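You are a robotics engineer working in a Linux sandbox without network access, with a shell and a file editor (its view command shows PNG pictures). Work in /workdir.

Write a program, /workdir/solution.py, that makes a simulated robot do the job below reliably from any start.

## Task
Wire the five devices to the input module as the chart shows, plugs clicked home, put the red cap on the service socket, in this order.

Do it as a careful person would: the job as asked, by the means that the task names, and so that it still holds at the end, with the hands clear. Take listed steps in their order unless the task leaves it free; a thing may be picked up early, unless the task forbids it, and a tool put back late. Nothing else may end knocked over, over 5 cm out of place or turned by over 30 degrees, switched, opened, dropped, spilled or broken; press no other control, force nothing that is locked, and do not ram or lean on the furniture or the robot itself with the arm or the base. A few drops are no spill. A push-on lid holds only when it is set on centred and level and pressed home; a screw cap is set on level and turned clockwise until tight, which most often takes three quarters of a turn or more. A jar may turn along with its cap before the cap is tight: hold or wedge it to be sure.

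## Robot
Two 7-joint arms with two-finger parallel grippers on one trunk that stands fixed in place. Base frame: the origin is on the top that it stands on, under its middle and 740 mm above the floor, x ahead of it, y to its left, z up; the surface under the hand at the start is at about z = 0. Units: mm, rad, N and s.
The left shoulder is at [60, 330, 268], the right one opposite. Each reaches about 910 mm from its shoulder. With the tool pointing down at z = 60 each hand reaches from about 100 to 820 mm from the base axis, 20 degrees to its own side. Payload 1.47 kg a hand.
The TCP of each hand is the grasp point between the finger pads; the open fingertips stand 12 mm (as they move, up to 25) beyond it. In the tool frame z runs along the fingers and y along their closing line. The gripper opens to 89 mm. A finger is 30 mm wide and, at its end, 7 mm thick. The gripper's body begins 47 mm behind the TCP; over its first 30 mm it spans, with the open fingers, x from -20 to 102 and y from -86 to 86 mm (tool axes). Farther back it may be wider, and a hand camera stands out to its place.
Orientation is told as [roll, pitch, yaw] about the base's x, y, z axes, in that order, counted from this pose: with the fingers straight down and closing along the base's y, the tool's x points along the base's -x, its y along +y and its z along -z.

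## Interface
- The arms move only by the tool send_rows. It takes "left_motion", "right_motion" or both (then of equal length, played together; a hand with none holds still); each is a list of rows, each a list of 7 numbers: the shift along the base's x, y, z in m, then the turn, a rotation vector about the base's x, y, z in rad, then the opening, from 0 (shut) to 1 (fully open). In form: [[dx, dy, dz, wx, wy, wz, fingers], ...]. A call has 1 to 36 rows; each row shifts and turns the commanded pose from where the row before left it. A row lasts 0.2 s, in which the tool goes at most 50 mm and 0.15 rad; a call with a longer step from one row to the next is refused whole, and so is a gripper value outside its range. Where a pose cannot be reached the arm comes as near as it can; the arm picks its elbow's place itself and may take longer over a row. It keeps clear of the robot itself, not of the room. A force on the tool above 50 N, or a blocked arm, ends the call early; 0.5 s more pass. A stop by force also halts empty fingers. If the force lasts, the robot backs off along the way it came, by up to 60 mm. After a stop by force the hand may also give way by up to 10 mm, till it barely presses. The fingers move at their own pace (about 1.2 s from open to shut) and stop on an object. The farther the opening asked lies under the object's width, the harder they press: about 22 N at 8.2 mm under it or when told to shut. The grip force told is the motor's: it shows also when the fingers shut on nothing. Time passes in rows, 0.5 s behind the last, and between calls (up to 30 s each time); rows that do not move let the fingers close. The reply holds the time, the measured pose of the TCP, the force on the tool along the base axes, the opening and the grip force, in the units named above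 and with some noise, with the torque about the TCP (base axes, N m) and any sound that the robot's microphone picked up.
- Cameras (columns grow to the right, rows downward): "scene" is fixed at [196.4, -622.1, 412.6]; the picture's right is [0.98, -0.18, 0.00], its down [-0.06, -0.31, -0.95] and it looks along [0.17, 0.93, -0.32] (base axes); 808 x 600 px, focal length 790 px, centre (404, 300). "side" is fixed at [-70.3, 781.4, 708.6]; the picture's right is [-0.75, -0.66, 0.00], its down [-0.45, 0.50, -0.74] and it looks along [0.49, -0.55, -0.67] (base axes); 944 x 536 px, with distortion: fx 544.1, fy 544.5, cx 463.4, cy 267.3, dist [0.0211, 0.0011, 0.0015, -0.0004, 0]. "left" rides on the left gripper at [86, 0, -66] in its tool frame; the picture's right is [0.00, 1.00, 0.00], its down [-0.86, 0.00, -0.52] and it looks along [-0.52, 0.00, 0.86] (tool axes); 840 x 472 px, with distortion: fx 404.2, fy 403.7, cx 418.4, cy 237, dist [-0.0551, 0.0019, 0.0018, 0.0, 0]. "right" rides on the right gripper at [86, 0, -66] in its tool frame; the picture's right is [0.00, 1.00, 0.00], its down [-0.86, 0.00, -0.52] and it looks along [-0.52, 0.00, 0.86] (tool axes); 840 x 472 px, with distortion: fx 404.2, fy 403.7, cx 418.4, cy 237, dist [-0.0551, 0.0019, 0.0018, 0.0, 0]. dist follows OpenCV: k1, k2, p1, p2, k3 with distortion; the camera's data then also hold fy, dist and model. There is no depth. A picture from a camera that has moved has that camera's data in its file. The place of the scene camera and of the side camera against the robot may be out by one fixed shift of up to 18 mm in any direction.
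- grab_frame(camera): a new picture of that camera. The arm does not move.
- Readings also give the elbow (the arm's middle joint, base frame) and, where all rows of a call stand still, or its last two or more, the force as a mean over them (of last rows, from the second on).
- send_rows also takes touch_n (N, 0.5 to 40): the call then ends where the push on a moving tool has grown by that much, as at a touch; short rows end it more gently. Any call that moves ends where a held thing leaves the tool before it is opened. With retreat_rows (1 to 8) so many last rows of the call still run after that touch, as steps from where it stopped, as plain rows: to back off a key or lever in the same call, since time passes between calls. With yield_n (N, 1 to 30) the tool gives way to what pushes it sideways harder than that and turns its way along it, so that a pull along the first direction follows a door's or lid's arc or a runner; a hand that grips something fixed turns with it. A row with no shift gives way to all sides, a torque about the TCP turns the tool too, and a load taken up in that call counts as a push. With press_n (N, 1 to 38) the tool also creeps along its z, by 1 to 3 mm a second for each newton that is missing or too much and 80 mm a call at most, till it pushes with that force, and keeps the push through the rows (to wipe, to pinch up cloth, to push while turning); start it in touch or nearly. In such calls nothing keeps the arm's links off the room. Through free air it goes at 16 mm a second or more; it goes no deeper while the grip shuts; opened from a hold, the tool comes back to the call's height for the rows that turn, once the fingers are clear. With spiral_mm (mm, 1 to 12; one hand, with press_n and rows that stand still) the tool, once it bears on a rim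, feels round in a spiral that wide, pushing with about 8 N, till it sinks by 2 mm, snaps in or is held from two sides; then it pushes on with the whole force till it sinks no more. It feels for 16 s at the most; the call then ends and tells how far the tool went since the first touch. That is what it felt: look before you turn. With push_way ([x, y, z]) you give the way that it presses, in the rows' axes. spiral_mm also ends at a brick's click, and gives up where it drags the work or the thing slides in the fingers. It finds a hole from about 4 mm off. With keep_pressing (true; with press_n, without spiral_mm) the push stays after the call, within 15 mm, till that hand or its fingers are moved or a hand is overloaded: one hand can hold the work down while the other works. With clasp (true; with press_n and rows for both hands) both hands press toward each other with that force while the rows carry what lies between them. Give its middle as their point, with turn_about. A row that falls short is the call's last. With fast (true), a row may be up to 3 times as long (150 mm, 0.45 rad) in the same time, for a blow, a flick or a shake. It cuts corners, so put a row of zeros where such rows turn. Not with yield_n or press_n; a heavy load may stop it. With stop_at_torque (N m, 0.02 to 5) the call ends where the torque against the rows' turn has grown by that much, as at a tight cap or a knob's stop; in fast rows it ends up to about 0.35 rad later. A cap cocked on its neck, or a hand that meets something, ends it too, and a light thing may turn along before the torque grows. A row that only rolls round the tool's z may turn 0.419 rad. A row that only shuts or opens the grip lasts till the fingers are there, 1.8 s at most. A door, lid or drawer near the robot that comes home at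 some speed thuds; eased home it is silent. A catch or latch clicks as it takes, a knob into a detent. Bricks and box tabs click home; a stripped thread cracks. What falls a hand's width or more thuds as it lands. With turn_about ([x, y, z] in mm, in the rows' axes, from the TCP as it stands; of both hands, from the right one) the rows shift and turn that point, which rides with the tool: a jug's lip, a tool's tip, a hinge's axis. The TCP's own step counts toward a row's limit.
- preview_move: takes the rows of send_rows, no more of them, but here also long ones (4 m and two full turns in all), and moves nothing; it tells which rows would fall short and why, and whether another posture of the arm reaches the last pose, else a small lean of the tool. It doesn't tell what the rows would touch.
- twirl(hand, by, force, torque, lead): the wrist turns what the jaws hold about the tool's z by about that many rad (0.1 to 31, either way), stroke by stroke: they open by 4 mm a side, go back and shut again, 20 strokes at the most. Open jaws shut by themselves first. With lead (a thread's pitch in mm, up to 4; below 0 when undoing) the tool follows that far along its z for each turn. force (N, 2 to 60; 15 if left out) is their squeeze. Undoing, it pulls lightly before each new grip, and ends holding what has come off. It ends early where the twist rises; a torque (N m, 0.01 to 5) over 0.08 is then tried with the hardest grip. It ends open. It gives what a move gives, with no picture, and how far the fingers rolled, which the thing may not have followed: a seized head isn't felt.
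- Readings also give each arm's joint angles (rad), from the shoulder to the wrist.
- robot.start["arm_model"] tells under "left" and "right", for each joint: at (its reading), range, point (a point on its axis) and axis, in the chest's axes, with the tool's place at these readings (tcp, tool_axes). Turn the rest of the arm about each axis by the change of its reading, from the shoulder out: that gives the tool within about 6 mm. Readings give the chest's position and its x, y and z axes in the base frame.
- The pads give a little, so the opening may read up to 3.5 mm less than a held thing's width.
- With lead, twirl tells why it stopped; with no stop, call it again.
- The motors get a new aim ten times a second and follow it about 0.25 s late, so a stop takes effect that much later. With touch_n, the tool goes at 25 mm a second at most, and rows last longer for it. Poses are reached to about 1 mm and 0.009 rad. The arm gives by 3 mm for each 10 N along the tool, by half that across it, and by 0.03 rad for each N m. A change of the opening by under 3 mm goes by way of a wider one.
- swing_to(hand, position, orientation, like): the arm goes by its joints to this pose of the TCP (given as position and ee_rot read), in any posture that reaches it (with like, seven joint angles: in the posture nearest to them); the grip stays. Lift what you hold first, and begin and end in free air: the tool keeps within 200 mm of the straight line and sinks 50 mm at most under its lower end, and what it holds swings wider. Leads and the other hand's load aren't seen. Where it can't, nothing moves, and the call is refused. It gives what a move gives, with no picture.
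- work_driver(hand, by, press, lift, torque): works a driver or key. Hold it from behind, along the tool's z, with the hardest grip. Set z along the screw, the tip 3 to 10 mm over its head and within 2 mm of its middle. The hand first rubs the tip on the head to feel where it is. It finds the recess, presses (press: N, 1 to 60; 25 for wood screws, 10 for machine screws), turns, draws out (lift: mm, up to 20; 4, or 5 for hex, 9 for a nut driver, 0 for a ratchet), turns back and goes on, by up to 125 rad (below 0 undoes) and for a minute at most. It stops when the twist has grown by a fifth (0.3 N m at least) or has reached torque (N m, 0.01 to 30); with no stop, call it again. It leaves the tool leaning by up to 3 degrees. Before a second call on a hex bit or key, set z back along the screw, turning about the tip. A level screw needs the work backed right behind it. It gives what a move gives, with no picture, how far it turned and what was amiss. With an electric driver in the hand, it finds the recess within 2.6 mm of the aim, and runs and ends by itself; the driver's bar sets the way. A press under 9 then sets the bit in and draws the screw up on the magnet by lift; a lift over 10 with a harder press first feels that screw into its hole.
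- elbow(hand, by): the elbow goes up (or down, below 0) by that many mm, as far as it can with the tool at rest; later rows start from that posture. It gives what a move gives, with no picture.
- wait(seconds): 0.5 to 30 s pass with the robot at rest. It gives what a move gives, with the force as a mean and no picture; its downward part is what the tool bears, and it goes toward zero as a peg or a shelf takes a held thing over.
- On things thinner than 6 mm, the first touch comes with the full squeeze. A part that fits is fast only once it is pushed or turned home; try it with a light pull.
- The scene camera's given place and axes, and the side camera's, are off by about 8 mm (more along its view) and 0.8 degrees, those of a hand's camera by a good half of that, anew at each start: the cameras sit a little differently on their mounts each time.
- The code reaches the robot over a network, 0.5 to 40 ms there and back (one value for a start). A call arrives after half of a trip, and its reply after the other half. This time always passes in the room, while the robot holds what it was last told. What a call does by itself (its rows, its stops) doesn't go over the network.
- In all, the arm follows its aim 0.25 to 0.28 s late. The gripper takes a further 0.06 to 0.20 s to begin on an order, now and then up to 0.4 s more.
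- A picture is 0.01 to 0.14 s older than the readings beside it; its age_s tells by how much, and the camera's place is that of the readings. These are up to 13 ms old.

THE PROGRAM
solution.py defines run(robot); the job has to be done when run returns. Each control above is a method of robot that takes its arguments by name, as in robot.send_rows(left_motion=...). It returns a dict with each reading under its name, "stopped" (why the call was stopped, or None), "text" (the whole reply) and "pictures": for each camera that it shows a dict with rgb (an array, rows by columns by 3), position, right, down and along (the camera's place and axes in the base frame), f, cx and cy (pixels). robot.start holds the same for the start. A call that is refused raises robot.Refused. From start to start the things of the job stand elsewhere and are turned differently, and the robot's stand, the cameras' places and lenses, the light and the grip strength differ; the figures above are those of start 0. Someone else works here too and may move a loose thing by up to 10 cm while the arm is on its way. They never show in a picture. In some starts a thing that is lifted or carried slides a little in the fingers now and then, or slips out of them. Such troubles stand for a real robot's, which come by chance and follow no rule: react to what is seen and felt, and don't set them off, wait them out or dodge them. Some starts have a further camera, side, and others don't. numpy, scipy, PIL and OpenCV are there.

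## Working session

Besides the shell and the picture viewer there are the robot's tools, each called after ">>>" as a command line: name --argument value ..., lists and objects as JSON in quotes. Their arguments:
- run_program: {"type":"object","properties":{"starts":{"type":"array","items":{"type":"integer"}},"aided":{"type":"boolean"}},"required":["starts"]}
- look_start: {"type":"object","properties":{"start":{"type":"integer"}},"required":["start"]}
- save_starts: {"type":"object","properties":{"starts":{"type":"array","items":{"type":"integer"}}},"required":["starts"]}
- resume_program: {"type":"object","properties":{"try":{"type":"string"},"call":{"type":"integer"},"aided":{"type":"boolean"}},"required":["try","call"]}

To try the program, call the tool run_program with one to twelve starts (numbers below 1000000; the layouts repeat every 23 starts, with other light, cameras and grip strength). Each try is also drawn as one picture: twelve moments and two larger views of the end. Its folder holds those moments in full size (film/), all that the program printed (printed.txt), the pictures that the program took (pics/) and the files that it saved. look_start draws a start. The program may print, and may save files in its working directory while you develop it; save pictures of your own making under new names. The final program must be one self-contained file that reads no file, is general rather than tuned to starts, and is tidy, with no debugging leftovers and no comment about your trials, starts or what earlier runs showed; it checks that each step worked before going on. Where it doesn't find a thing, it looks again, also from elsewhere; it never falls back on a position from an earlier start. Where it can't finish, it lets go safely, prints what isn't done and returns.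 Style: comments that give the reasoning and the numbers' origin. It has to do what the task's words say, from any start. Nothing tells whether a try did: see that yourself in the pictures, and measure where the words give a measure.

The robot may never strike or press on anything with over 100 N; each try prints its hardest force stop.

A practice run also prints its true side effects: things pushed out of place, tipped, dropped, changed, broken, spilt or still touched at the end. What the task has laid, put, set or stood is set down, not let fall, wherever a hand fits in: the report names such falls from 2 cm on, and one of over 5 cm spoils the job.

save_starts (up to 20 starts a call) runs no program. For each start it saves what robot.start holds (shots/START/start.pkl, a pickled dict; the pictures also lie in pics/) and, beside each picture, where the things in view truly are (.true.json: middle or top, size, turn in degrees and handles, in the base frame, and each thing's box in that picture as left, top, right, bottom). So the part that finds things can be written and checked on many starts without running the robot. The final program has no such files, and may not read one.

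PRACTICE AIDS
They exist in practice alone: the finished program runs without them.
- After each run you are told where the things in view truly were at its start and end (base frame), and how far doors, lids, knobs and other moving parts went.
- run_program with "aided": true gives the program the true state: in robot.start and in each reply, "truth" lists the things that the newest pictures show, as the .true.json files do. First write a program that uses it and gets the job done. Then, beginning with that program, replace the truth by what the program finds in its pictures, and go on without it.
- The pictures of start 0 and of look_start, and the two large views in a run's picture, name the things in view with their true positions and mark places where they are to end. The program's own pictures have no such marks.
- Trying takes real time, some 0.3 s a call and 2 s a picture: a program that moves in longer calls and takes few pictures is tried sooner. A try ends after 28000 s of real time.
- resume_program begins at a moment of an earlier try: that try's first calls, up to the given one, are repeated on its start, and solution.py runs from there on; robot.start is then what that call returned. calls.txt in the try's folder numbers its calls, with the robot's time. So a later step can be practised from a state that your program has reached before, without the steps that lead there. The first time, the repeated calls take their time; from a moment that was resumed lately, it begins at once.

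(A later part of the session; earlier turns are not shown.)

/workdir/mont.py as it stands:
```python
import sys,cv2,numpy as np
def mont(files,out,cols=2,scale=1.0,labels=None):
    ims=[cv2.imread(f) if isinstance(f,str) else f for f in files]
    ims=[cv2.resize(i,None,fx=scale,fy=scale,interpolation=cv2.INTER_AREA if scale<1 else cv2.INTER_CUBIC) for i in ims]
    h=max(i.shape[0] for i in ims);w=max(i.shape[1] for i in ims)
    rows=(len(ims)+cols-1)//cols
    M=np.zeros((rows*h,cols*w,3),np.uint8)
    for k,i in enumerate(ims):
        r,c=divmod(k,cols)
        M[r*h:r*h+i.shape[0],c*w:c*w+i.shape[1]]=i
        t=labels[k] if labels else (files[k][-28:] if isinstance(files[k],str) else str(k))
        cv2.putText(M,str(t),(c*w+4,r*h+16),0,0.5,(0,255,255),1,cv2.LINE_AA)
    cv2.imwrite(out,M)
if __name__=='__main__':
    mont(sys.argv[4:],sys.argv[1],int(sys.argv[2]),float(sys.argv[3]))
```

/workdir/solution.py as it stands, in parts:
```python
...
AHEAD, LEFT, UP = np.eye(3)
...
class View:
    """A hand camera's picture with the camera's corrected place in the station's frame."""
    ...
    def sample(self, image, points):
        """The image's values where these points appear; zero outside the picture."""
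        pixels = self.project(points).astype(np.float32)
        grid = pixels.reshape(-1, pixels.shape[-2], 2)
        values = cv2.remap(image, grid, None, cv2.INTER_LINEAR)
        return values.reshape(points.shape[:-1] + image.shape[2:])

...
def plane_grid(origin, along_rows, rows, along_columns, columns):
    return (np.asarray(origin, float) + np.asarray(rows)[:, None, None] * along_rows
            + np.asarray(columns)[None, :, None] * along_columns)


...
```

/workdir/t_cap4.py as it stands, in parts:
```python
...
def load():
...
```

```bash
cd /workdir && cat src/30_find.py; cat dev_tail.py; cat ed.py build.sh
```

```text
# ---------------------------------------------------------------- plugs

# The edges of a plug that a picture is probed for, measured on rectified pictures. Points of the
# outline, taken on both sides, are (place, radius, slope of the profile, layer of the picture);
# points of rims across the plug are (place, radius, angle from the camera's side, layer).
BODY_SIDES = [(s, 7.1, 0, OWN) for s in (-14, -10, -6, -2, 3)]
SHOULDER_SIDES = [(-15.4, 7.0, 0.35, OWN), (-16.5, 6.35, 0.76, OWN), (-18, 5.2, 0.76, OWN)]
TAIL_SIDES = [(-24, 3.6, 0.1, OWN), (-27, 3.25, 0.1, OWN), (-33, 2.0, 0, OWN)]
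RIM_ANGLES = (-45, -32, -19, -6, 6, 19, 32, 45)
LYING_EDGES = (np.array(BODY_SIDES + SHOULDER_SIDES + TAIL_SIDES + [(25, 4.0, 0, BLACK)]),
               np.array([(5.1, BODY_R, angle, OWN) for angle in RIM_ANGLES]
                        + [(28.2, 3.4, angle, BLACK) for angle in RIM_ANGLES[::2]]))
# A held plug is seen from behind: the nut hides the nose, the pads mirror the body's sides, and
# the outline runs round the body's rear rim, which takes in all slopes up to the shoulder's.
HELD_EDGES = (np.array([(-16.5, 7.0, slope, OWN) for slope in (0.1, 0.3, 0.42, 0.55)]
                       + [(TAIL, 3.2, slope, OWN) for slope in (0.3, 0.45, 0.55)]
                       + [BODY_SIDES[-1], TAIL_SIDES[0], (-35, 2.1, 0, OWN)]),
              np.array([(5.8, BODY_R, angle, DIM) for angle in RIM_ANGLES]))


def edge_match(view, lead, centres, axes, probe, held=False):
    """How well the picture shows a plug in each of these poses, from about 0 to 1.

    Each edge point counts the colour just inside it less the colour just outside.
    """
    sides, rims = HELD_EDGES if held else LYING_EDGES
    toward = unit(view.eye - centres)
    across = unit(np.cross(axes, toward))
    facing = np.cross(across, axes)
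    lean = ((axes * toward).sum(1) / (facing * toward).sum(1))[:, None]
    triples = lambda *parts: np.stack(np.broadcast_arrays(*parts), -1)

    s, radius, slope, side_layer = np.tile(sides, (2, 1)).T
    cos = np.clip(slope * lean, -0.9, 0.9)  # a cone's outline wanders round it in a slant view
    sin = np.sqrt(1 - cos ** 2) * np.repeat([1, -1], len(sides))
    side_points, side_outward = triples(s, radius * cos, radius * sin), unit(triples(-slope, cos, sin))

    s, radius, angle, rim_layer = rims.T
    # Seen from ahead, it is the far half of the nose's rim that stands out.
    cos = np.cos(np.radians(angle)) * np.where((lean > 0) & (s > NUT_FRONT), -1, 1)
    rim_points = triples(s, radius * cos, radius * np.sin(np.radians(angle)))
    rim_outward = triples(np.minimum(np.hypot(1, lean), 2), 0 * cos, 0)

    frames = np.stack([axes, facing, across], 1)
    points = centres[:, None] + np.concatenate([side_points, rim_points], 1) @ frames
    outward = probe * np.concatenate([side_outward, rim_outward], 1) @ frames
    inside, outside = (view.sample(view.layers(lead), points + way * outward) for way in (-1, 1))
    layer = np.concatenate([side_layer, rim_layer]).astype(int)
    steps = (inside - outside)[:, np.arange(len(layer)), layer]
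    return (steps if held else steps * np.minimum(inside, outside)[..., OPEN]).mean(1)


def pointing(heading, pitch):
    heading, pitch = np.radians(heading), np.radians(pitch)
    return np.stack([np.cos(heading) * np.cos(pitch), np.sin(heading) * np.cos(pitch),
                     np.sin(pitch) + 0 * heading], -1)


def climb(merit, start, spread, rounds=10):
    """Cross-entropy search. The merit gets a batch of guesses and a probe distance that shrinks."""
    random = np.random.default_rng(0)
    best, scatter = np.array(start, float), np.diag(np.square(spread))
    for probe in np.geomspace(2.0, 0.6, rounds):
        guesses = random.multivariate_normal(best, scatter, 200, method="eigh")
        elite = guesses[np.argsort(merit(guesses, probe))[-20:]]
        scatter = 0.3 * scatter + 0.7 * (elite - best).T @ (elite - best) / len(elite)
        best = elite.mean(0)
    return best


def lying_misfit(centres, axes):
    """A plug cannot sink into the table, and mostly it lies flat on it."""
    lowest = centres[:, 2] - NUT_R + np.minimum(NUT_FRONT * axes[:, 2], SHOULDER * axes[:, 2])
    return (0.02 * np.maximum(-lowest - 0.5, 0) + 0.004 * np.minimum(np.abs(lowest), 5)
            + 0.4 * np.minimum(np.abs(axes[:, 2]), 0.08))


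def fit_plug(views, lead, guess, spread=(2, 2, 2, 6, 4)):
    """The pose near the guess that agrees best with the pictures."""
    def match(poses, probe):
        axes = pointing(poses[:, 3], poses[:, 4])
        return np.mean([edge_match(view, lead, poses[:, :3], axes, probe) for view in views], 0)

    def merit(poses, probe):
        return match(poses, probe) - lying_misfit(poses[:, :3], pointing(poses[:, 3], poses[:, 4]))

    pose = climb(merit, [*guess.centre, guess.heading, guess.pitch], spread)
    return Plug(pose[:3], pointing(*pose[3:]), match(pose[None], 1.3)[0])


def fit_held_plug(view, lead, expected):
    """The pose of the plug between the pads, which may have pitched and slid since the grasp.

    The pads fix its side and heading. One picture tells little of its distance from the camera, so
    of the poses that look alike the one that has slid least is taken, and down rather than along.
    """
    across = view.tool_axes[:, 1]
    up = np.cross(expected.axis, across) * np.sign(np.cross(expected.axis, across)[2])
    frame = np.array([expected.axis, across, up])

    def poses(changes):
        return expected.centre + changes[:, :3] @ frame, pointing(changes[:, 3], changes[:, 4]) @ frame

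    def merit(changes, probe):
        unlikely = np.abs(changes) @ (0.03, 0.01, 0.012, 0.01, 0.004)
        return edge_match(view, lead, *poses(changes), probe, held=True) - unlikely

    starts = [(0, 0, rise, 0, pitch) for rise in (0, -4, -8) for pitch in (-8, 0, 12)]
    found = np.array([climb(merit, start, (1.5, 0.6, 2, 1, 5)) for start in starts])
    centre, axis = poses(found[[merit(found, 0.8).argmax()]])
    return Plug(centre[0], axis[0], edge_match(view, lead, centre, axis, 1.0, held=True)[0])


BENCH_X, BENCH_Y = np.arange(-350.0, 40), np.arange(-520.0, 480)  # where loose things may lie


def disc_mean(image, radius):
    disc = cv2.getStructuringElement(cv2.MORPH_ELLIPSE, (2 * radius + 1, 2 * radius + 1))
    return cv2.filter2D(image, -1, disc / np.float32(disc.sum()))


def from_above(view, name, z):
    """A colour's map of the bench at 1 px to the mm, true to scale for things at height z."""
    return view.sample(view.colours[name] * view.open_table, plane_grid((0, 0, z), AHEAD, BENCH_X, LEFT, BENCH_Y))


def find_plugs(views, lead):
    """All plugs of this lead that the pictures show, the surest first."""
    plugs = []
    for view in views:
        # A disc of 11 mm fits into a plug's body, while a cable fills only half of it.
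        for row, column in peaks(disc_mean(from_above(view, lead, 10), 5), 0.62, 9)[:6]:
            spot = np.array([BENCH_X[row], BENCH_Y[column], 10])
            if any(np.linalg.norm(view.slide_to_height(spot, plug.centre[2]) - plug.at(-5)) < 14
                   for plug in plugs if plug.score > 0.65):
                continue
            seeing = [other for other in views if other.shows(spot)] or [view]
            heights = (7.5, 12, 18, 25, 32, 39, SOCKET_Z) if len(seeing) > 1 else (7.5,)
            z, heading, s = np.array(list(itertools.product(heights, range(0, 360, 10), range(-16, 3, 3)))).T
            axes = pointing(heading, 0)
            centres = view.slide_to_height(spot, z[:, None]) - s[:, None] * axes
            match = np.mean([edge_match(other, lead, centres, axes, 2.5) for other in seeing], 0)
            k = np.argmax(match - lying_misfit(centres, axes))
            if match[k] > 0.2:
                plug = fit_plug(seeing, lead, Plug(centres[k], axes[k]))
                if plug.score > 0.3:
                    plugs.append(plug)
    plugs.sort(key=lambda plug: -plug.score)
    return [plug for k, plug in enumerate(plugs)
            if all(np.linalg.norm(plug.centre - surer.centre) > 15 for surer in plugs[:k])]


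def seating(views, lead, socket):
    """How far the plug stands out of its socket: inf if it is not there, None if that is hidden."""
    seeing = [view for view in views if view.shows(seated(socket).at(-8), 10)]
    if not seeing:
        return None

    def match(guesses, probe):
        """Guesses are: how far it stands out, and how far it sags and leans aside about its nose's middle."""
        axes = pointing(guesses[:, 2], guesses[:, 1])
        centres = socket_point(socket) + NOSE_LENGTH / 2 * (AHEAD - axes) - (NUT_FRONT + guesses[:, :1]) * axes
        return np.mean([edge_match(view, lead, centres, axes, probe) for view in seeing], 0)

    def merit(guesses, probe):
        # One picture cannot tell a plug that stands out from one that sags; a plug that is home does neither.
        return match(guesses, probe) - np.abs(guesses) @ (0.003, 0.006, 0.006)

    coarse = box_corners(range(-2, 12), range(-3, 16, 3), range(-6, 7, 3))
    best = climb(merit, coarse[merit(coarse, 1.2).argmax()], (1.5, 2, 2))
    return best[0] if match(best[None], 1.2)[0] > 0.3 else np.inf


# ---------------------------------------------------------------- cables

TRACE_STEP = 6.0


def showing(views, lead, points):
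    """How much each point has the lead's colour, as a mean over the pictures that show it."""
    open_to = np.array([view.sample(view.open_table, points) for view in views])
    colours = np.array([view.sample(view.colours[lead], points) for view in views])
    return (open_to * colours).sum(0) / np.maximum(open_to.sum(0), 1)


def trace_cable(views, lead, plug):
    """Points along the half of the cable behind this plug, from a beam search for its colour."""
    bends, rises = np.array(list(itertools.product(range(-24, 25, 6), (-3, -1.5, 0, 1.5, 3)))).T
    paths, headings, merits = plug.at(TAIL)[None, None], np.array([plug.heading + 180]), np.zeros(1)
    for _ in range(int(CABLE_LENGTH / 2 / TRACE_STEP)):
        turned = headings[:, None] + bends
        points = paths[:, -1, None] + TRACE_STEP * pointing(turned, 0) + rises[:, None] * UP
        points[..., 2] = np.maximum(points[..., 2], CABLE_R)
        aside = 1.3 * pointing(turned + 90, 0)
        # Both flanks should have the colour; a cable bends and rises little, and tends to the table.
        gains = (merits[:, None] + sum(showing(views, lead, points + side * aside) for side in (-1, 1)) / 2
                 - (bends / 45) ** 2 - 0.03 * np.abs(rises) - 0.004 * points[..., 2]).ravel()
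        points, turned, order = points.reshape(-1, 3), turned.ravel(), np.argsort(-gains)[:600]
        unlike = np.unique(np.c_[points[order] / 1.5, turned[order] / 6].round(), axis=0, return_index=True)[1]
        best = order[np.sort(unlike)[:80]]
        paths = np.concatenate([paths[best // len(bends)], points[best, None]], 1)
        headings, merits = turned[best], gains[best]
    return paths[0]


def find_covers(views, lead, plug):
    """For each lead that lies over this plug's body or cable, how far behind the tail it first does."""
    line = np.vstack([plug.centre, plug.cable])
    knots = np.r_[TAIL, TRACE_STEP * np.arange(len(plug.cable))]
    run = np.arange(TAIL, knots[-1])
    points = np.stack([np.interp(run, knots, column) for column in line.T], 1)
    covers = {}
    for other in set(CHART) - {lead}:
        places = []
        for view in views:
            hidden = view.sample((view.colours[other] - view.colours[lead]) * view.open_table, points)
            # Where the trace has lost the cable, its own colour does not come back on both sides.
            own = view.sample(view.colours[lead], points) > 0.5
            between = (np.cumsum(own) > 0) & (np.cumsum(own[::-1])[::-1] > 3)
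            places += run[between & (np.convolve(hidden, np.ones(3) / 3, "same") > 0.4)][:1].tolist()
        if len(places) >= min(len(views), 2):
            covers[other] = np.median(places)
    return covers


def clutter(views, leads, points):
    """How sure it is that one of these leads passes through each point: all views must agree."""
    open_to = np.array([view.sample(view.open_table, points) for view in views])
    shown = [np.array([view.sample(view.colours[lead], points) for view in views]) for lead in leads]
    return np.max([np.maximum(colour, 1 - open_to).min(0) for colour in shown], 0) * open_to.max(0)


# ---------------------------------------------------------------- the cap

def cap_match(view, centres, axes, probe):
    """How well the red in the picture ends on the outline of a cap in each of these poses."""
    toward = unit(view.eye - centres)
    first = unit(np.cross(toward, (0.9, 0.1, -0.4)))
    angles = np.radians(np.arange(0, 360, 12))[:, None]
    outward = np.cos(angles) * first[:, None] + np.sin(angles) * np.cross(toward, first)[:, None]
    along = (outward * axes[:, None]).sum(2, keepdims=True)
    # In each direction the outline is made by the cylinder's point that lies farthest out.
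    points = (centres[:, None] + CAP_HEIGHT / 2 * np.clip(20 * along, -1, 1) * axes[:, None]
              + CAP_R * unit(outward - 0.999 * along * axes[:, None]))
    inside, outside = (view.sample(view.colours["red"], points + way * probe * outward) for way in (-1, 1))
    return (inside - outside).mean(1)


def fit_cap(views, guess, firm=(0, 0, 0.01), spin=0.0):
    """The pose near the guess that agrees best with the pictures.

    firm is what each mm away from the guess costs along x, y and z, and spin is about how many
    degrees its heading may be off. The outline is too round to tell a lean.
    """
    def axes(changes):
        return Rotation.from_rotvec(np.radians(changes[:, 3:]) * UP).apply(guess.axis)

    def match(changes, probe):
        return np.mean([cap_match(view, guess.centre + changes[:, :3], axes(changes), probe) for view in views], 0)

    def merit(changes, probe):
        return match(changes, probe) - np.abs(changes) @ (*firm, 0.002)

    change = climb(merit, np.zeros(4), (2.5, 2, 2.5, spin), 12)[None]
    return Plug(guess.centre + change[0, :3], axes(change)[0], match(change, 1.3)[0])


def on_its_side(cap):
    return abs(cap.pitch) < 45


def tell_ends(views, cap):
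    """The same cap with its axis toward the closed end."""
    view = max(views, key=lambda view: abs(unit(view.eye - cap.centre) @ cap.axis) * view.shows(cap.centre))
    near = cap.axis * np.sign((view.eye - cap.centre) @ cap.axis)
    first = unit(np.cross(near, (0.5, 0.5, 0.7)))
    angles = np.radians(np.arange(0, 360, 15))[:, None]
    around = np.cos(angles) * first + np.sin(angles) * np.cross(near, first)
    inside, rim = (np.median(view.sample(view.grey, cap.centre + CAP_HEIGHT / 2 * near + radius * around))
                   for radius in (4.5, 7.6))
    # The closed end is evenly lit, while the hollow has 0.5 to 0.8 of its rim's brightness.
    return Plug(cap.centre, near if inside > 0.87 * rim else -near, cap.score)


def find_cap(views):
    """The cap on the bench, or None: a red spot with no more red around it, unlike the tray."""
    best = None
    for view in views:
        red = from_above(view, "red", CAP_HEIGHT / 2)
        for row, column in peaks(disc_mean(red, 9) - disc_mean(red, 26), 0.45, 15)[:4]:
            spot = np.array([BENCH_X[row], BENCH_Y[column], CAP_HEIGHT / 2])
            seeing = [other for other in views if other.shows_well(spot)] or [view]
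            firm = (0, 0, 0.01 if len(seeing) > 1 else 0.05)
            caps = [fit_cap(seeing, Plug(spot, UP), firm)]
            if 0.35 < caps[0].score < 0.85:  # a middling match: it may lie on its side
                caps += [fit_cap(seeing, Plug(view.slide_to_height(spot, CAP_R), pointing(heading, 0)), firm, 12)
                         for heading in range(0, 180, 45)]
            cap = max(caps, key=lambda cap: cap.score + 0.03 * cap.axis[2])
            if cap.score > (best.score if best else 0.55):
                best = tell_ends(seeing, cap)
    return best


# ======== development only ========
import pickle, time, traceback
np.set_printoptions(precision=1, suppress=True, linewidth=200)
T0 = time.time(); SUM = []; LOG = []; CTX = ['start']; DET = open('detail.txt', 'w')
def det(*a): print(*a, file=DET, flush=True)
def note(*a): SUM.append(' '.join(map(str, a)))
_print = print
def print(*a, **k):
    if not k:
        note(*a); det('PRINT', *a)
        if str(a[0]).startswith(('   push', '   held', '    ')): return
        a = (' '.join(map(str, a))[:900 if 'Traceback' in str(a[0]) or 'Error' in str(a[0]) else 110],)
    _print(*a, **k)
def _wrap(cls, name, after):
    f = getattr(cls, name)
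    def g(self, *a, **k):
        try: r = f(self, *a, **k)
        except Exception as e:
            after(self, a, k, e); raise
        after(self, a, k, r); return r
    setattr(cls, name, g)
def _ctx(cls, name, show=lambda s, *a, **k: ''):
    f = getattr(cls, name)
    def g(self, *a, **k):
        CTX.append(name); t = show(self, *a, **k); det('>>', name, t)
        if t: SUM.append(t)
        try: return f(self, *a, **k)
        finally: CTX.pop()
    setattr(cls, name, g)
def _look(self):
    o = self.robot.grab_frame(camera=self.name); c = o['pictures'][self.name]
    LOG.append(dict(hand=self.name, cam={**c, 'rgb': cv2.imencode('.png', c['rgb'])[1]}, opening=float(self.reading('opening')), cal=self.calibration.copy(),
                    tag=CTX[-1], truth=o.get('truth', []), p=self.pose.tcp, R=self.pose.axes))
    det('   pic', len(LOG) - 1, CTX[-1])
    return View(c, float(self.reading('opening')), self.calibration)
Hand.look = _look
def _moved(s, a, k, r):
    ex = [l.replace('the force on the tool changed by as much as was asked', 'TOUCH').split('; the commanded')[0][:150] for l in s.reply['text'].split('\n') if not l.startswith(('left_', 'right_', 'clock', 'chest', 'left joints', 'right joints', 'stops so far', 'hardest press'))]
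    det('  ', s.name[0], s.reply['clock'], s.pose.tcp, 'e', s.pose.tcp - a[-1].tcp if a else '', 'f', s.reading('wrist_force'), 'o', s.reading('opening'), {q: k[q] for q in k if q.endswith(('_n', '_mm'))} or '', ex or '')
    if any('heard' in l and 'snap' not in l or 'leant' in l for l in ex): note('   ', s.reply['clock'], CTX[-1], [l for l in ex if 'heard' in l or 'leant' in l])
    if s.reading('elbow')[2] < 330: note('    elbow low', s.reading('elbow'), CTX[-1], s.pose.tcp)
_wrap(Hand, 'move', _moved)
_wrap(Hand, 'reaches', lambda s, a, k, r: r is True or det('   unreachable', s.name, s.posture, a[1 % len(a)].tcp, a[-1].tcp))
_wrap(Hand, 'calibrate', lambda s, a, k, r: det('cal', s.name, s.calibration))
P = lambda p: f"({p.centre[0]:.0f},{p.centre[1]:.0f},{p.centre[2]:.0f} h{p.heading:.0f} p{p.pitch:.0f} s{p.score:.2f})"
_wrap(Job, 'update', lambda s, a, k, r: det('   loose', {l[:3]: ' '.join(map(P, v)) for l, v in s.loose.items() if v}))
_wrap(Job, 'take_stock', lambda s, a, k, r: note('stock', sum(map(len, s.loose.values())), [(l[:3], round(p.centre[1]), {k[:3]: round(v) for k, v in p.covers.items()}) for l in s.loose for p in s.loose[l] if p.covers], s.cap and P(s.cap)))
_wrap(Job, 'choose_move', lambda s, a, k, r: det('   choice', r if isinstance(r, Exception) else (r[0], P(r[1]), r[2])))
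for n in ('put_down', 'plug_in', 'recover', 'check_wiring', 'put_cap_on', 'scan_half', 'look_over', 'bring_arm'): _ctx(Job, n)
_ctx(Job, 'lay_down', lambda s, so, g, p: f'   lay {P(p)}'); _ctx(Hand, 'calibrate'); _ctx(Job, 'check_cap', lambda s: f'clicked {s.cap_pressed}')
_wrap(Hand, 'take_posture', lambda s, a, k, r: det('   posture', s.name, a, s.reply['clock'], s.reading('joint angles').round(2).tolist()))
_wrap(Job, 'push_home', lambda s, a, k, r: r is True or print('   push', CTX[-1], 'no snap', s.hand.pose.tcp))
_wrap(Job, 'draw_out', lambda s, a, k, r: r is False or note('   DRAW worth', round(a[3], 1), '->', P(a[1]), r if r is not True else ''))
_ctx(Job, 'draw_out')
_ctx(Job, 'carry_out', lambda s, so, p, g, v: f"{s.hand.reply['clock']:.0f}s #{len(LOG)} {s.hand.name[0]}{s.hand.posture[0]} {LEAD_OF[so]} {so} {P(p)} {'STAGE' if g == STAGED else ''}{'HOOKED' * p.hooked} {' '.join(k[:3] + str(round(d)) for k, d in p.covers.items())}")
_ctx(Job, 'pick', lambda s, l, p, g, v: '' if g.cost < 1.5 and g.pluggable else f"   cost {g.cost:.1f} gap {g.gap} {P(g.grip)}")
def _fn(name, after):
    f = globals()[name]
    def g(*a, **k):
        r = f(*a, **k); after(a, r); return r
    globals()[name] = g
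def _held(a, r):
    d = r.at(NOSE) - a[2].at(NOSE); t = f"   held {P(r)} nose moved {d}"; det(t)
    if np.abs(d).max() > 2.5: print(t)
_fn('fit_held_plug', _held)
_fn('seating', lambda a, r: r is not None and det('   seating', a[2], r))
_fn('fit_cap', lambda a, r: det('   fit_cap', len(a[0]), r.centre, round(r.pitch), round(r.score, 2), 'moved', r.centre - a[1].centre))
_run = run
def run(robot):
    t = time.process_time()
    try: _run(robot)
    except Exception: print(traceback.format_exc()[-900:])
    finally:
        pickle.dump(LOG, open('log.pkl', 'wb')); open('sum.txt', 'w').write('\n'.join(SUM) + '\n'); print('cpu', round(time.process_time() - t), 'MB', __import__('resource').getrusage(0).ru_maxrss // 1024, 'min', round((time.time() - T0) / 60))
_ang = lambda p: f"t{np.degrees(np.arcsin(-p.axes[2, 0])):.0f} h{np.degrees(np.arctan2(-p.axes[1, 0], -p.axes[0, 0])):.0f}"
_ctx(Job, 'pick_cap', lambda s, p, v: f"{s.hand.reply['clock']:.0f}s #{len(LOG)} {s.hand.name[0]}{s.hand.posture[0]} cap {P(s.cap)} {_ang(p)} cost {s.cap_cost(p, v, 1.5):.1f}")
_wrap(Job, 'move_cap', lambda s, a, k, r: s.cap and note('   cap left', P(s.cap), _ang(s.hand.pose)))
_ctx(Job, 'look_at_cap')
_ctx(Job, 'press_again', lambda s, so, p, v: f"{s.hand.reply['clock']:.0f}s #{len(LOG)} PRESS {so} {P(p)}"); _ctx(Job, 'slip_free')
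def sub(f,a,b):
    f='src/'+f;s=open(f).read();assert s.count(a)==1,(f,s.count(a),a);open(f,'w').write(s.replace(a,b))
def between(f,a,b,new):
    f='src/'+f;s=open(f).read();i=s.index(a);j=s.index(b,i);open(f,'w').write(s[:i]+new+s[j:])
#!/bin/sh
cd /workdir; cat src/*.py > solution.py
[ "$1" = final ] || cat dev_tail.py >> solution.py
python3 -m py_compile solution.py
```

```bash
cd /workdir && ls runs | tail -15; cat runs/036_start1007/sum.txt | tail -30; grep -n "pick_cap" runs/036_start1007/detail.txt
```

```text
035_start104
035_start1057
035_start106
035_start1062
036_start1003
036_start1004
036_start1005
036_start1006
036_start1007
036_start1026
036_start1049
036_start1053
036_start1059
036_start1096
036_start1097
Setback: the cap is nowhere to be seen.
stock 0 [] None
stock 0 [] None
stock 0 [] None
Setback: the cap is nowhere to be seen.
stock 0 [] None
stock 0 [] None
stock 0 [] None
Setback: the cap is nowhere to be seen.
stock 0 [] None
stock 0 [] None
stock 0 [] None
Setback: the cap is nowhere to be seen.
stock 0 [] None
stock 0 [] None
stock 0 [] None
Setback: the cap is nowhere to be seen.
stock 0 [] None
stock 0 [] None
stock 0 [] None
Setback: the cap is nowhere to be seen.
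stock 0 [] None
stock 0 [] None
stock 0 [] None
Setback: the cap is nowhere to be seen.
stock 0 [] None
stock 0 [] None
stock 0 [] None
Setback: the cap is nowhere to be seen.
Not done: the cap on the service socket.
590:>> pick_cap 639s #79 ro cap (5,-406,7 h0 p90 s0.94) t12 h45 cost 2.1
592:   pic 79 pick_cap
614:>> pick_cap 676s #82 ri cap (-22,-426,8 h0 p90 s0.89) t-0 h-0 cost 0.2
616:   pic 82 pick_cap
```

```bash
cd /workdir && sed -n 580,660p runs/036_start1007/detail.txt | cut -c1-260
```

```text
   l 629.4 [-98.7 378.6 331.8] e [ 1.  -0.3  1.9] f [ 0.7  0.1 -0.6] o 88.7  
   posture right ('outward',) 635.7 [-0.94, -0.65, 0.16, 2.31, 0.1, 1.48, 2.32]
>> look_at_cap 
>> look_over 
   r 637.7 [ -76.2 -440.9  176.1] e [-1.2  0.7  1.1] f [ 0.  -0.5 -0.9] o 88.9  
   pic 77 look_over
   r 639.1 [ -77.2 -372.8  175.7] e [-2.2 -1.2  0.7] f [ 0.4  0.4 -0.1] o 88.9  
   pic 78 look_over
   fit_cap 2 [   4.6 -406.1    7.2] 90 0.94 moved [-2.4 -1.1 -0.5]
   fit_cap 2 [   4.6 -406.1    7.3] 90 0.94 moved [-2.4  0.9 -0.4]
>> pick_cap 639s #79 ro cap (5,-406,7 h0 p90 s0.94) t12 h45 cost 2.1
   r 647.1 [   4.1 -407.1   84.4] e [-0.4 -1.   0.5] f [-0.3  0.   0.3] o 31.3  
   pic 79 pick_cap
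   fit_cap 3 [   4.2 -405.9    7.8] 90 0.96 moved [-0.5  0.1  0.5]
   r 649.7 [   5.8 -405.6   48.1] e [ 1.7  0.4 -0.8] f [0.3 0.2 0.5] o 31.3 {'touch_n': 4} 
   r 652.2 [   4.2 -406.8   32.8] e [ 0.1 -0.8  0.9] f [ 0.2 -0.1  0.1] o 31.3 {'touch_n': 4} 
   r 653.4 [   3.9 -406.7   32.5] e  f [ 0.1 -0.2  0.8] o 19.1  
   r 657.4 [ -14.2 -424.    58.4] e [ 1.3  1.  -0.4] f [ 0.4 -0.8 -1. ] o 19.1  
>> put_down 
   r 658.1 [ -16.1 -425.4   48.3] e [-0.6 -0.4 -0.5] f [-0.6 -0.6 -0.4] o 19.1  
   r 659.9 [ -15.8 -425.5   36.2] e [-0.3 -0.5  1.4] f [-0.1 -0.3 -0.7] o 19.1 {'touch_n': 4} 
   r 661.0 [ -15.6 -425.7   36.3] e  f [ 0.7 -0.4 -0.1] o 28.8  
   r 662.4 [ -26.4 -423.4  100.3] e [-0.9  2.4 -1. ] f [-0.4 -0.1  0.1] o 28.8  
   r 664.2 [ -25.4 -424.   100.6] e  f [ 0.8  0.8 -0.4] o 88.6  
   r 666.4 [-149.9 -520.   331. ] e [-0.2 -0.4  1.3] f [ 0.4 -0.2  0.5] o 88.6  
   posture right ('inward',) 672.8 [0.89, -0.98, -0.62, 2.31, -0.51, 1.7, -2.7]
>> look_at_cap 
>> look_over 
   r 674.5 [ -75.8 -358.5  173.1] e [-0.8  1.1 -1.9] f [0.1 0.9 0.1] o 88.6  
   pic 80 look_over
   r 676.0 [ -74.9 -429.8  176. ] e [ 0.1 -0.2  1. ] f [-0.2 -0.5 -1.1] o 88.6  
   pic 81 look_over
   fit_cap 2 [ -21.8 -426.3    7.6] 90 0.89 moved [-2.8  1.7 -0.1]
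   fit_cap 2 [ -21.8 -426.3    7.6] 90 0.89 moved [-1.8 -0.3 -0.1]
>> pick_cap 676s #82 ri cap (-22,-426,8 h0 p90 s0.89) t-0 h-0 cost 0.2
   r 681.8 [ -21.4 -426.8   81.4] e [ 0.5 -0.5  0.1] f [ 0.6 -0.1  0.1] o 30.0  
   pic 82 pick_cap
   fit_cap 3 [ -21.9 -426.3    7.6] 90 0.91 moved [-0.1  0.1 -0.1]
   r 684.3 [ -22.8 -426.4   47.5] e [-0.8 -0.2  1.2] f [-0.4  0.  -0.1] o 30.0 {'touch_n': 4} 
   r 687.1 [ -21.5 -425.5   30.6] e [0.5 0.7 1.3] f [-0.3  0.4 -0.7] o 30.0 {'touch_n': 4} 
   r 688.4 [ -21.5 -425.7   29.4] e  f [-0.3 -1.3  0.5] o 18.8  
>> put_cap_on 
   r 695.0 [ 21.8  -0.9 139.7] e [-0.6 -0.9 -0.4] f [ 1.1 -0.2  0.5] o 1.4  
   pic 83 put_cap_on
   fit_cap 1 [ 21.4  -3.1 117.9] 90 0.0 moved [-0.  -2.3  0. ]
   r 702.9 [ -19.6 -461.    53.8] e [-0.  -1.  -0.7] f [ 0.3 -0.1 -0.6] o 1.4  
>> put_down 
   r 703.6 [ -19.9 -459.9   44.5] e [-0.3  0.1 -0. ] f [-0.3  0.5 -0.1] o 1.4  
   r 705.4 [ -18.8 -459.3   30.6] e [0.8 0.7 0.1] f [-0.3  0.3  0.3] o 1.4 {'touch_n': 4} 
   r 706.5 [ -18.8 -459.3   30.7] e  f [ 1.  -0.1 -0.6] o 10.8  
   r 707.9 [ -29.3 -458.7   97.7] e [-0.4  0.6  2. ] f [0.3 0.1 0. ] o 10.8  
   r 709.7 [ -29.1 -458.7   97.6] e  f [ 0.   0.3 -0.1] o 88.8  ['heard: thud']
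PRINT Setback: the cap does not go on.
>> recover 
   r 711.1 [ -30.1 -459.3  174.7] e [-1.  -0.6 -0.3] f [ 0.4  0.2 -0.1] o 88.8  
   r 712.9 [ -99.6 -381.8  327.1] e [ 0.1 -2.2 -2.6] f [ 0.2  0.3 -0.1] o 88.8  
   posture right ('inward',) 712.9 [0.84, -0.96, -0.61, 2.32, -0.49, 1.67, -2.74]
>> look_at_cap 
>> look_over 
   r 714.7 [ -74.4 -356.4  175.5] e [0.6 3.2 0.5] f [-0.3  0.3 -0.6] o 88.8  
   pic 84 look_over
   r 716.1 [ -74.2 -429.1  175. ] e [ 0.8  0.5 -0. ] f [-0.2 -0.2  0.4] o 88.8  
   pic 85 look_over
PRINT Setback: the cap is no longer where it was.
>> recover 
   r 718.2 [ -98.3 -381.   331.8] e [ 1.4 -1.4  2.1] f [0.3 0.  0.7] o 88.8  
   posture right ('inward',) 718.2 [0.8, -0.93, -0.59, 2.31, -0.46, 1.65, -2.77]
>> scan_half 
   r 719.9 [-128.3 -348.1  234.7] e [ 1.7  1.9 -0.3] f [-0.7  0.2  0.4] o 0.0  
   pic 86 scan_half
   r 721.6 [-131.1 -229.8  236. ] e [-1.1  0.2  1. ] f [-0.1  0.4  0.1] o 0.0  
   pic 87 scan_half
   r 723.2 [-133.3 -109.8  234.8] e [-3.3  0.2 -0.2] f [1.2 0.2 0. ] o 0.0  
   pic 88 scan_half
   r 725.3 [ -98.  -379.   328.9] e [ 1.7  0.6 -0.8] f [-0.2  0.6 -0.4] o 0.0  
   posture left ('inward',) 629.4 [0.93, -1.0, -0.64, 2.3, -0.52, 1.72, -2.68]
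>> scan_half 
   l 727.1 [-130.4  249.7  234.8] e [-0.4 -0.3 -0.2] f [0.6 0.1 0.7] o 0.0  
   pic 89 scan_half
   l 728.7 [-130.   129.8  233.4] e [ 0.  -0.2 -1.6] f [-0.6  0.  -0.1] o 0.0  
   pic 90 scan_half
```

```bash
cd /workdir && cat show.py; cat t_cap4.py | head -40; python3 show.py 036_start1007 85,86,92,98 2 1; cat src/20_view.py
```

```text
import sys,pickle,cv2
from mont import mont
def load(run):
    L=pickle.load(open(f'runs/{run}/log.pkl','rb'))
    for e in L:
        if e['cam']['rgb'].ndim<3: e['cam']['rgb']=cv2.imdecode(e['cam']['rgb'],1)
    return L
if __name__=='__main__':
    L=load(sys.argv[1]);sel=sys.argv[2].split(',');cols=int(sys.argv[3]);sc=float(sys.argv[4])
    def ok(i,e):
        for s in sel:
            if s==e['tag'] or s==str(i):return True
            if '-' in s and s[0].isdigit():
                a,b=s.split('-')
                if int(a)<=i<=int(b):return True
    I=[i for i,e in enumerate(L) if ok(i,e)]
    mont([L[i]['cam']['rgb'][...,::-1].copy() for i in I],sys.argv[5] if len(sys.argv)>5 else 'v/a.png',cols,sc,[f"{i} {L[i]['tag']} {L[i]['hand']}" for i in I])
import pickle, glob, cv2, numpy as np, os, re
from solution import *
import solution as S
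np.set_printoptions(precision=1,suppress=True,linewidth=200)
def load():
    if os.path.exists('capheld.pkl'): return pickle.load(open('capheld.pkl','rb'))
    out=[]
    for d in sorted(glob.glob('runs/02[3-8]*')+glob.glob('runs/03[5-9]*')):
        if not os.path.exists(d+'/log.pkl'): continue
        L=pickle.load(open(d+'/log.pkl','rb')); T=open(d+'/detail.txt').read()
        for i,e in enumerate(L):
            if e['tag']=='put_cap_on':
                m=re.search(r'pic %d put_cap_on\n\s+fit_cap 1 \[(.*?)\] (\d+) ([\d.]+) moved \[(.*?)\]'%i,T)
                c,mv=(np.array(m.group(k).split(),float) for k in (1,4))
                out.append((d[5:],{k:e[k] for k in ('cam','opening','cal','p','R')},c-mv,c,int(m.group(2))))
    pickle.dump(out,open('capheld.pkl','wb')); return out
def view(e):
    c=dict(e['cam']); c['rgb']=cv2.imdecode(c['rgb'],1); return View(c,e['opening'],e['cal'])
def draw(v,cap,img=None,col=(0,255,0)):
    K=4
    if img is None: img=cv2.resize(v.rgb[250:400,350:490,::-1],None,fx=K,fy=K,interpolation=cv2.INTER_CUBIC)
    a=unit(np.cross(cap.axis,LEFT)); b=np.cross(cap.axis,a); t=np.radians(np.arange(0,360,10))[:,None]
    for s in (-1,1):
        p=(v.project(cap.centre+s*CAP_HEIGHT/2*cap.axis+CAP_R*(np.cos(t)*a+np.sin(t)*b))-(350,250)+.5)*K
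        for q in p: cv2.circle(img,tuple(q.astype(int).tolist()),1,col,-1)
    return img
if __name__=='__main__':
    from mont import mont
    D=load(); ims=[];lab=[]
    for n,e,exp,c,p in sorted(D,key=lambda r:r[4])[:3]:
        v=view(e); cap=fit_cap([v],Plug(exp,UP),(0.02,0,0.004),e['R'][:,1],lean=6)
        im=draw(v,cap); draw(v,fit_cap([v],Plug(exp,UP),(0.02,0,0.004)),im,(255,255,0)); ims.append(im); lab.append(f'{n} {cap.pitch:.0f}')
        r=(v.colours['red'][250:400,350:490]*255).astype(np.uint8); r=cv2.cvtColor(cv2.resize(r,None,fx=4,fy=4),cv2.COLOR_GRAY2BGR); ims.append(draw(v,cap,r,(0,0,255))); lab.append('')
    mont([ims[k] for k in (0,2,4,1,3,5)],'v/a.png',3,0.75,labels=[lab[k] for k in (0,2,4,1,3,5)])
# ---------------------------------------------------------------- pictures

CAMERA_IN_TOOL = np.array([86.0, 0.0, -66.0])
CAMERA_AXES_IN_TOOL = turn(LEFT, -31.16) @ turn(UP, 90)  # columns: right, down, along
OWN, BLACK, DIM, OPEN = range(4)  # layers: a lead's colour, black, not metal, not behind a finger


def box_corners(xs, ys, zs):
    return np.array(list(itertools.product(xs, ys, zs)), float)


class View:
    """A hand camera's picture with the camera's corrected place in the station's frame."""

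    def __init__(self, picture, gap, calibration):
        self.rgb = picture["rgb"]
        self.gap = gap
        self.focal = np.array([picture["f"], picture.get("fy", picture["f"])])
        self.middle = np.array([picture["cx"], picture["cy"]])
        self.dist = np.array(picture.get("dist", np.zeros(5)), float)
        self.told_eye = np.array(picture["position"], float)
        axes = np.array([picture["right"], picture["down"], picture["along"]]).T
        self.told_axes = Rotation.from_matrix(axes).as_matrix()
        self.stacked = None, None
        self.place(calibration)

    def place(self, calibration):
        """Apply a calibration: mount shift (3), mount turn (3), station origin (3), station yaw."""
        to_station = turn(UP, -calibration[9])
        told_eye = to_station @ (self.told_eye - calibration[6:9])
        told_axes = to_station @ self.told_axes
        self.eye = told_eye + told_axes @ calibration[:3]
        self.axes = told_axes @ turn(calibration[3:6], 1)
        self.tool_axes = told_axes @ CAMERA_AXES_IN_TOOL.T
        self.tcp = told_eye - self.tool_axes @ CAMERA_IN_TOOL

    def project(self, points):
        q = (points - self.eye) @ self.axes
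        depth = np.maximum(q[..., 2], 1.0)
        # The lens model folds back far outside the picture, so such points are held off it.
        x, y = np.clip(q[..., 0] / depth, -2, 2), np.clip(q[..., 1] / depth, -1.2, 1.2)
        k1, k2, p1, p2, k3 = self.dist
        r2 = x * x + y * y
        radial = 1 + r2 * (k1 + r2 * (k2 + r2 * k3))
        bent = np.stack([x * radial + 2 * p1 * x * y + p2 * (r2 + 2 * x * x),
                         y * radial + p1 * (r2 + 2 * y * y) + 2 * p2 * x * y], -1)
        return bent * self.focal + self.middle

    def sample(self, image, points):
        """The image's values where these points appear; zero outside the picture."""
        pixels = self.project(points).astype(np.float32)
        grid = pixels.reshape(-1, pixels.shape[-2], 2)
        values = cv2.remap(image, grid, None, cv2.INTER_LINEAR)
        return values.reshape(points.shape[:-1] + image.shape[2:])

    def slide_to_height(self, point, z):
        """The point at height z that hides, or is hidden by, the given one."""
        return self.eye + (point - self.eye) * (z - self.eye[2]) / (point[2] - self.eye[2])

    def outline(self, corners, margin=0):
        """Mask of the picture that a convex solid covers."""
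        mask = np.zeros(self.rgb.shape[:2], np.uint8)
        hull = cv2.convexHull(self.project(corners).round().astype(np.int32))
        cv2.fillConvexPoly(mask, hull, 1)
        if margin:
            cv2.polylines(mask, [hull], True, 1, 2 * margin)
        return mask > 0

    def open_view(self):
        """1 where the hand's own fingers do not hide the scene."""
        hidden = np.zeros(self.rgb.shape[:2], bool)
        tip = fingertip_reach(self.gap)
        for side in (-1, 1):
            inner = self.gap / 2 - 1
            pad = box_corners((-16, 16), (side * inner, side * (inner + 12)), (tip, tip - 40))
            link = box_corners((-15, 15), (side * inner, side * (inner + 24)), (tip - 33, tip - 70))
            for part in (pad, link):
                hidden |= self.outline(self.tcp + part @ self.tool_axes.T, 3)
        return (~hidden).astype(np.float32)

    def open_table(self):
        """1 where neither the fingers nor the housings, which share the leads' colours, show."""
        hidden = self.open_view == 0
        for y, half, height in HOUSINGS:
            for z in range(0, height, 30):  # in slices, as the lens bends long edges
                for edge in np.arange(y - half, y + half, 45):
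                    hidden |= self.outline(box_corners(
                        (0, HOUSING_DEPTH), (edge, min(edge + 45, y + half)), (z, min(z + 30, height))), 1)
        return (~hidden).astype(np.float32)

    def grey(self):
        return self.rgb.mean(2, dtype=np.float32)

    def table_colour(self):
        """The green table as this camera renders it, which may be anything up to tan."""
        bench = plane_grid((0, 0, 0), AHEAD, np.arange(-250.0, -8, 4), LEFT, np.arange(-450.0, 400, 4))
        seen = self.sample(self.open_view, bench) > 0.99
        if seen.sum() < 100:
            raise Trouble("the table is not in the picture")
        # Most of what shows before the sockets is table; that first guess picks out its pixels.
        pixels = self.rgb[::4, ::4].reshape(-1, 3)
        red, green, blue = (pixels * TABLE_RGB / (np.median(self.sample(self.rgb, bench)[seen], 0) + 1)).T
        return np.median(pixels[(green > 1.04 * red) & (green > 1.05 * blue) & (green > 0.37)], 0)

    def colours(self):
        """For each colour, how much each pixel looks like it, from 0 to 1."""
        balanced = self.rgb * (TABLE_RGB / np.float32(self.table_colour()))
        hue, saturation, value = cv2.split(cv2.cvtColor(cv2.GaussianBlur(balanced, (0, 0), 0.6), cv2.COLOR_RGB2HSV))
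        maps = {name: (ramp(np.abs((hue - middle + 180) % 360 - 180), 1.3 * stray, 0.8 * stray)
                       * ramp(saturation * value / (value + 0.02), edge - 0.19, edge + 0.19))
                for name, (middle, stray, edge) in HUES.items()}
        # Black plastic has about 0.3 of the table's brightness. Shadows can be nearly as dark, but
        # keep the table's excess of green, 0.13.
        red, green, blue = cv2.split(cv2.GaussianBlur(balanced, (0, 0), 0.8))
        greenness = (green - (red + blue) / 2) / (green + 0.05)
        maps["black"] = ramp(value, 0.8, 0.36) * ramp(greenness, 0.11, 0.055) * ramp(saturation * value, 0.17, 0.1)
        maps["dim"] = ramp(balanced.min(2), 0.55, 0.1)  # any plastic, as against the bright nut
        return maps

    def layers(self, lead):
        """The maps OWN, BLACK, DIM and OPEN, stacked for one look-up; only the latest stack is kept."""
        if self.stacked[0] != lead:
            self.stacked = lead, cv2.merge([self.colours[name] for name in (lead, "black", "dim")] + [self.open_view])
        return self.stacked[1]

    def shows(self, point, margin=12):
        """Whether the point and its surroundings are in the picture, clear of the fingers."""
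        around = point + box_corners((-margin, margin), (-margin, margin), (0,))
        return self.sample(self.open_view, around).mean() > 0.7

    def shows_well(self, point, margin=12):
        """Whether it is also near the picture's middle column, where little hides it."""
        return abs(point[1] - self.eye[1]) < 170 and self.shows(point, margin)


def fingertip_reach(gap):
    """How far the fingertips stand beyond the TCP; the fingers swing forward as they shut."""
    return 24.5 - 12.5 * (gap / 89) ** 2.3


def plane_grid(origin, along_rows, rows, along_columns, columns):
    return (np.asarray(origin, float) + np.asarray(rows)[:, None, None] * along_rows
            + np.asarray(columns)[None, :, None] * along_columns)


def peaks(response, floor, spacing):
    """Rows and columns of the local maxima above a floor, the strongest first."""
    top = cv2.dilate(response, np.ones((2 * spacing + 1, 2 * spacing + 1), np.uint8))
    rows, columns = np.nonzero((response >= top) & (response > floor))
    found = []
    for k in np.argsort(-response[rows, columns]):
        if all(max(abs(rows[k] - r), abs(columns[k] - c)) > spacing for r, c in found):
            found.append((rows[k], columns[k]))
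    return found


# ---------------------------------------------------------------- sockets and calibration

def hole_contrast(view, points):
    """How much brighter than a point of the face its rim is, in the rim's darkest direction."""
    angles = np.radians(np.arange(0, 360, 45))[:, None]
    around = np.cos(angles) * LEFT + np.sin(angles) * UP
    at = lambda radius: np.array([view.sample(view.grey, points + radius * a) for a in around])
    inside = at(2.3).mean(0)
    rim = np.maximum(at(5.3), at(6.5)).min(0)
    seen = np.min([view.sample(view.open_view, points + 7 * a) for a in around], 0)
    return (seen * (rim - inside) / (rim + inside + 10)).astype(np.float32)


def centre_hole(view, point):
    """The middle of the hole near this point of the face, from a circle fitted to its edge."""
    angles = np.radians(np.arange(0, 360, 15))
    around = np.cos(angles)[:, None] * LEFT + np.sin(angles)[:, None] * UP
    radii = np.arange(2.8, 6.5, 0.1)
    terms = np.c_[around[:, 1:], np.ones(len(angles))]
    for _ in range(3):
        profile = view.sample(view.grey, point + around[:, None] * radii[:, None])
        edge = radii[np.gradient(cv2.blur(profile, (7, 1)), axis=1).argmax(1)]
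        dy, dz, radius = fit = np.linalg.lstsq(terms, edge, rcond=None)[0]
        point = point + dy * LEFT + dz * UP
    is_round = np.std(edge - terms @ fit) < 0.35 and abs(radius - HOLE_R) < 0.8
    return point if is_round else None


def find_hole(view, socket, reach):
    """Where this socket's hole shows on the face, if it does within reach of its expected place."""
    offsets = np.arange(-reach, reach + 0.1, 0.5)
    grid = plane_grid(socket_point(socket), UP, offsets, LEFT, offsets)
    contrast = hole_contrast(view, grid)
    best = np.unravel_index(contrast.argmax(), contrast.shape)
    return centre_hole(view, grid[best]) if contrast[best] > 0.12 else None


def match_socket_row(view):
    """Shift and yaw that lay the row of sockets on the holes seen, or None.

    The view's frame need only be roughly the station's: holes are sought on a wide band of its
    face plane and then slid along their rays to the known height of the sockets.
    """
    grid = plane_grid((0, 0, 0), UP, np.arange(-20.0, 110), LEFT, np.arange(-600.0, 600))
    found = peaks(hole_contrast(view, grid), 0.15, 6)[:30]
    holes = np.array([complex(*view.slide_to_height(grid[k], SOCKET_Z)[:2]) for k in found])
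    row = 1j * np.array(list(SOCKET_Y.values()))
    best_count, best = 5.5, None  # the module's five holes alone would match one place off, too
    for a, b in itertools.permutations(holes, 2):
        for u, v in itertools.combinations(row, 2):
            factor = (a - b) / (u - v)
            if abs(abs(factor) - 1) < 0.08 and abs(np.angle(factor)) < 0.3:
                misses = np.abs(a + factor * (row - u) - holes[:, None]).min(0)
                count = ramp(misses, 8, 3).sum()
                if count > best_count:
                    best_count, best = count, (a - factor * u, np.degrees(np.angle(factor)))
    return None if best is None else (np.array([best[0].real, best[0].imag, 0]), best[1])


def adjust(calibration, sightings):
    """Camera mount and station place that best explain all holes seen, with the rms in px."""
    def misses(guess):
        out = []
        for view, points, pixels in sightings:
            view.place(guess)
            out.append((view.project(points) - pixels).ravel())
        # Weak priors, for 0.3 px of noise: mounts are off by about 5 mm and 0.5 degrees, and
        # the station stands on the robot's own top.
        return np.concatenate(out + [guess[:3] * 0.3 / 5, guess[3:6] * 0.3 / 0.5, guess[8:9] * 0.3 / 0.5])

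    fit = least_squares(misses, calibration, loss="soft_l1", f_scale=0.5)
    return fit.x, np.sqrt(np.mean(misses(fit.x) ** 2))


def sight_sockets(view, reach):
    """(view, points, pixels) of the holes that show, for adjust()."""
    holes = {name: find_hole(view, name, reach) for name in SOCKET_Y}
    names = [name for name in holes if holes[name] is not None]
    return (view, np.array([socket_point(name) for name in names]).reshape(-1, 3),
            view.project(np.array([holes[name] for name in names]).reshape(-1, 3)))
```

View /workdir/v/a.png

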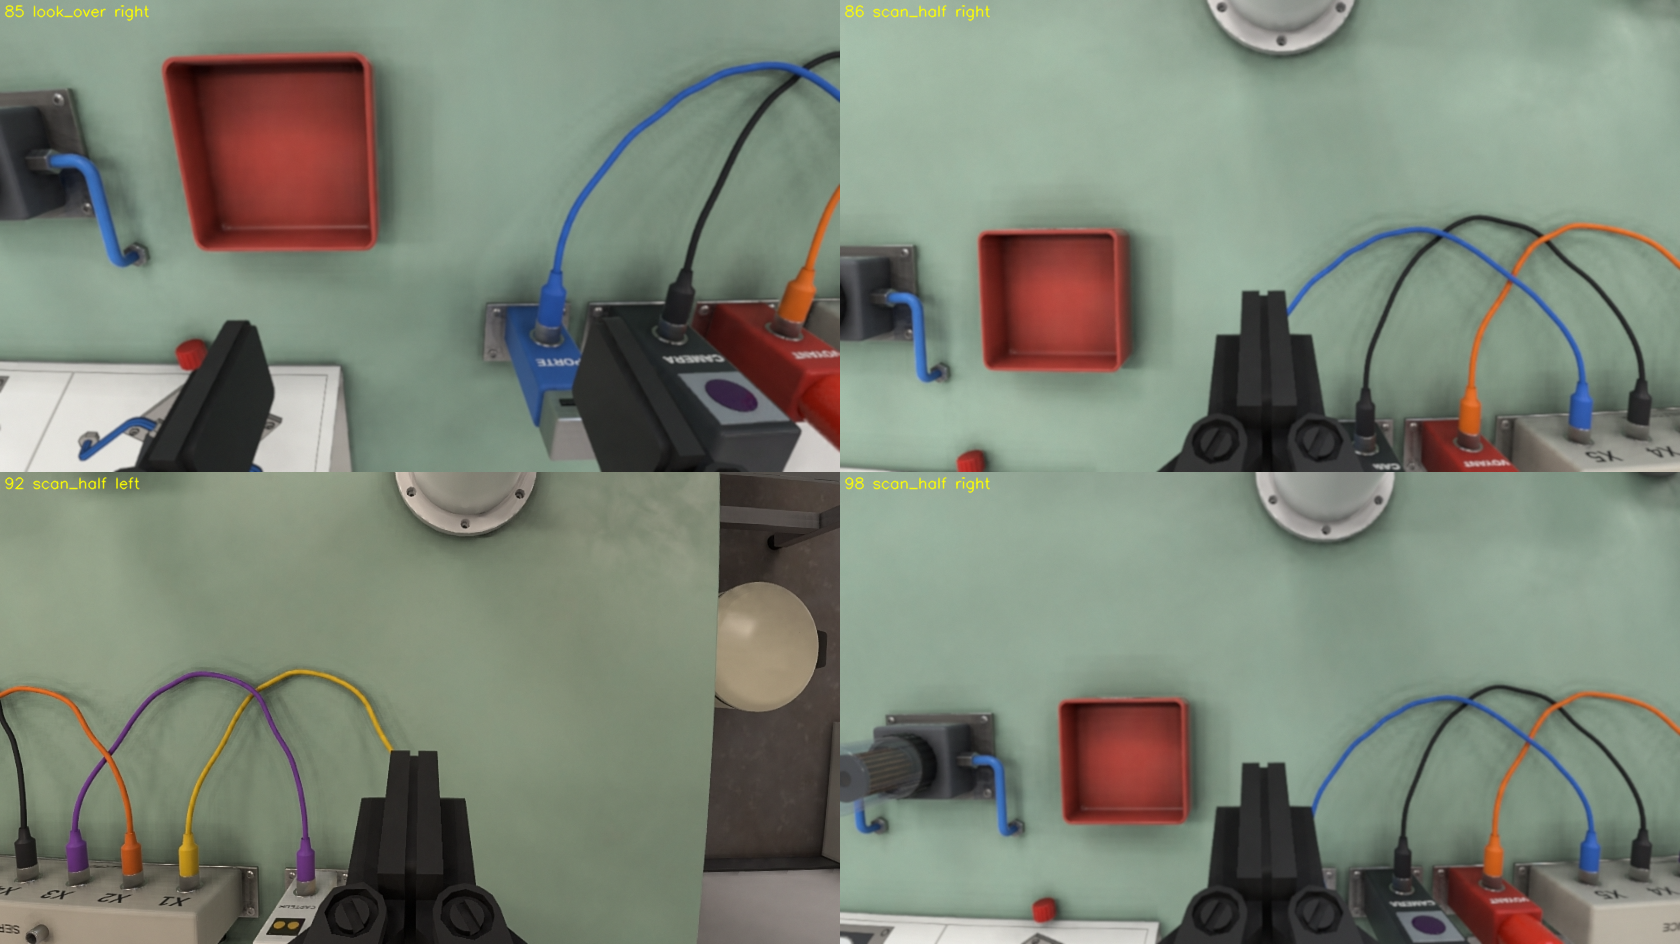

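```bash
cd /workdir && cat > t_sign.py <<'EOF'
import pickle,glob,cv2,numpy as np,re
from solution import *
from mont import mont
ims=[];lab=[];seen=set()
for d in sorted(glob.glob('runs/03[56]*')+glob.glob('runs/029*'))[::-1]:
    s=int(d.split('start')[1])
    if s%23 in seen: continue
    try: L=pickle.load(open(d+'/log.pkl','rb'))
    except Exception: continue
    E=[e for e in L if e['hand']=='right' and e['tag'] in('look_over','scan_half') and e['p'][1]<-330]
    if not E: continue
    seen.add(s%23)
    e=min(E,key=lambda e:e['p'][1]); c=dict(e['cam']); c['rgb']=cv2.imdecode(c['rgb'],1); v=View(c,e['opening'],e['cal'])
    X=np.arange(-250.,130);Y=np.arange(-700.,-340)
    im=v.sample(v.rgb,plane_grid((0,0,0),AHEAD,X,LEFT,Y))[...,::-1].copy()
    cv2.line(im,(0,250+57),(700-490,250+57),(0,0,255),1); cv2.line(im,(210,307),(210,380),(0,0,255),1)
    ims.append(im);lab.append(f'{s} L{s%23}')
    if len(ims)==12:break
mont(ims,'v/a.png',4,1,lab)
EOF
python3 t_sign.py
```

```text
(no output)
```

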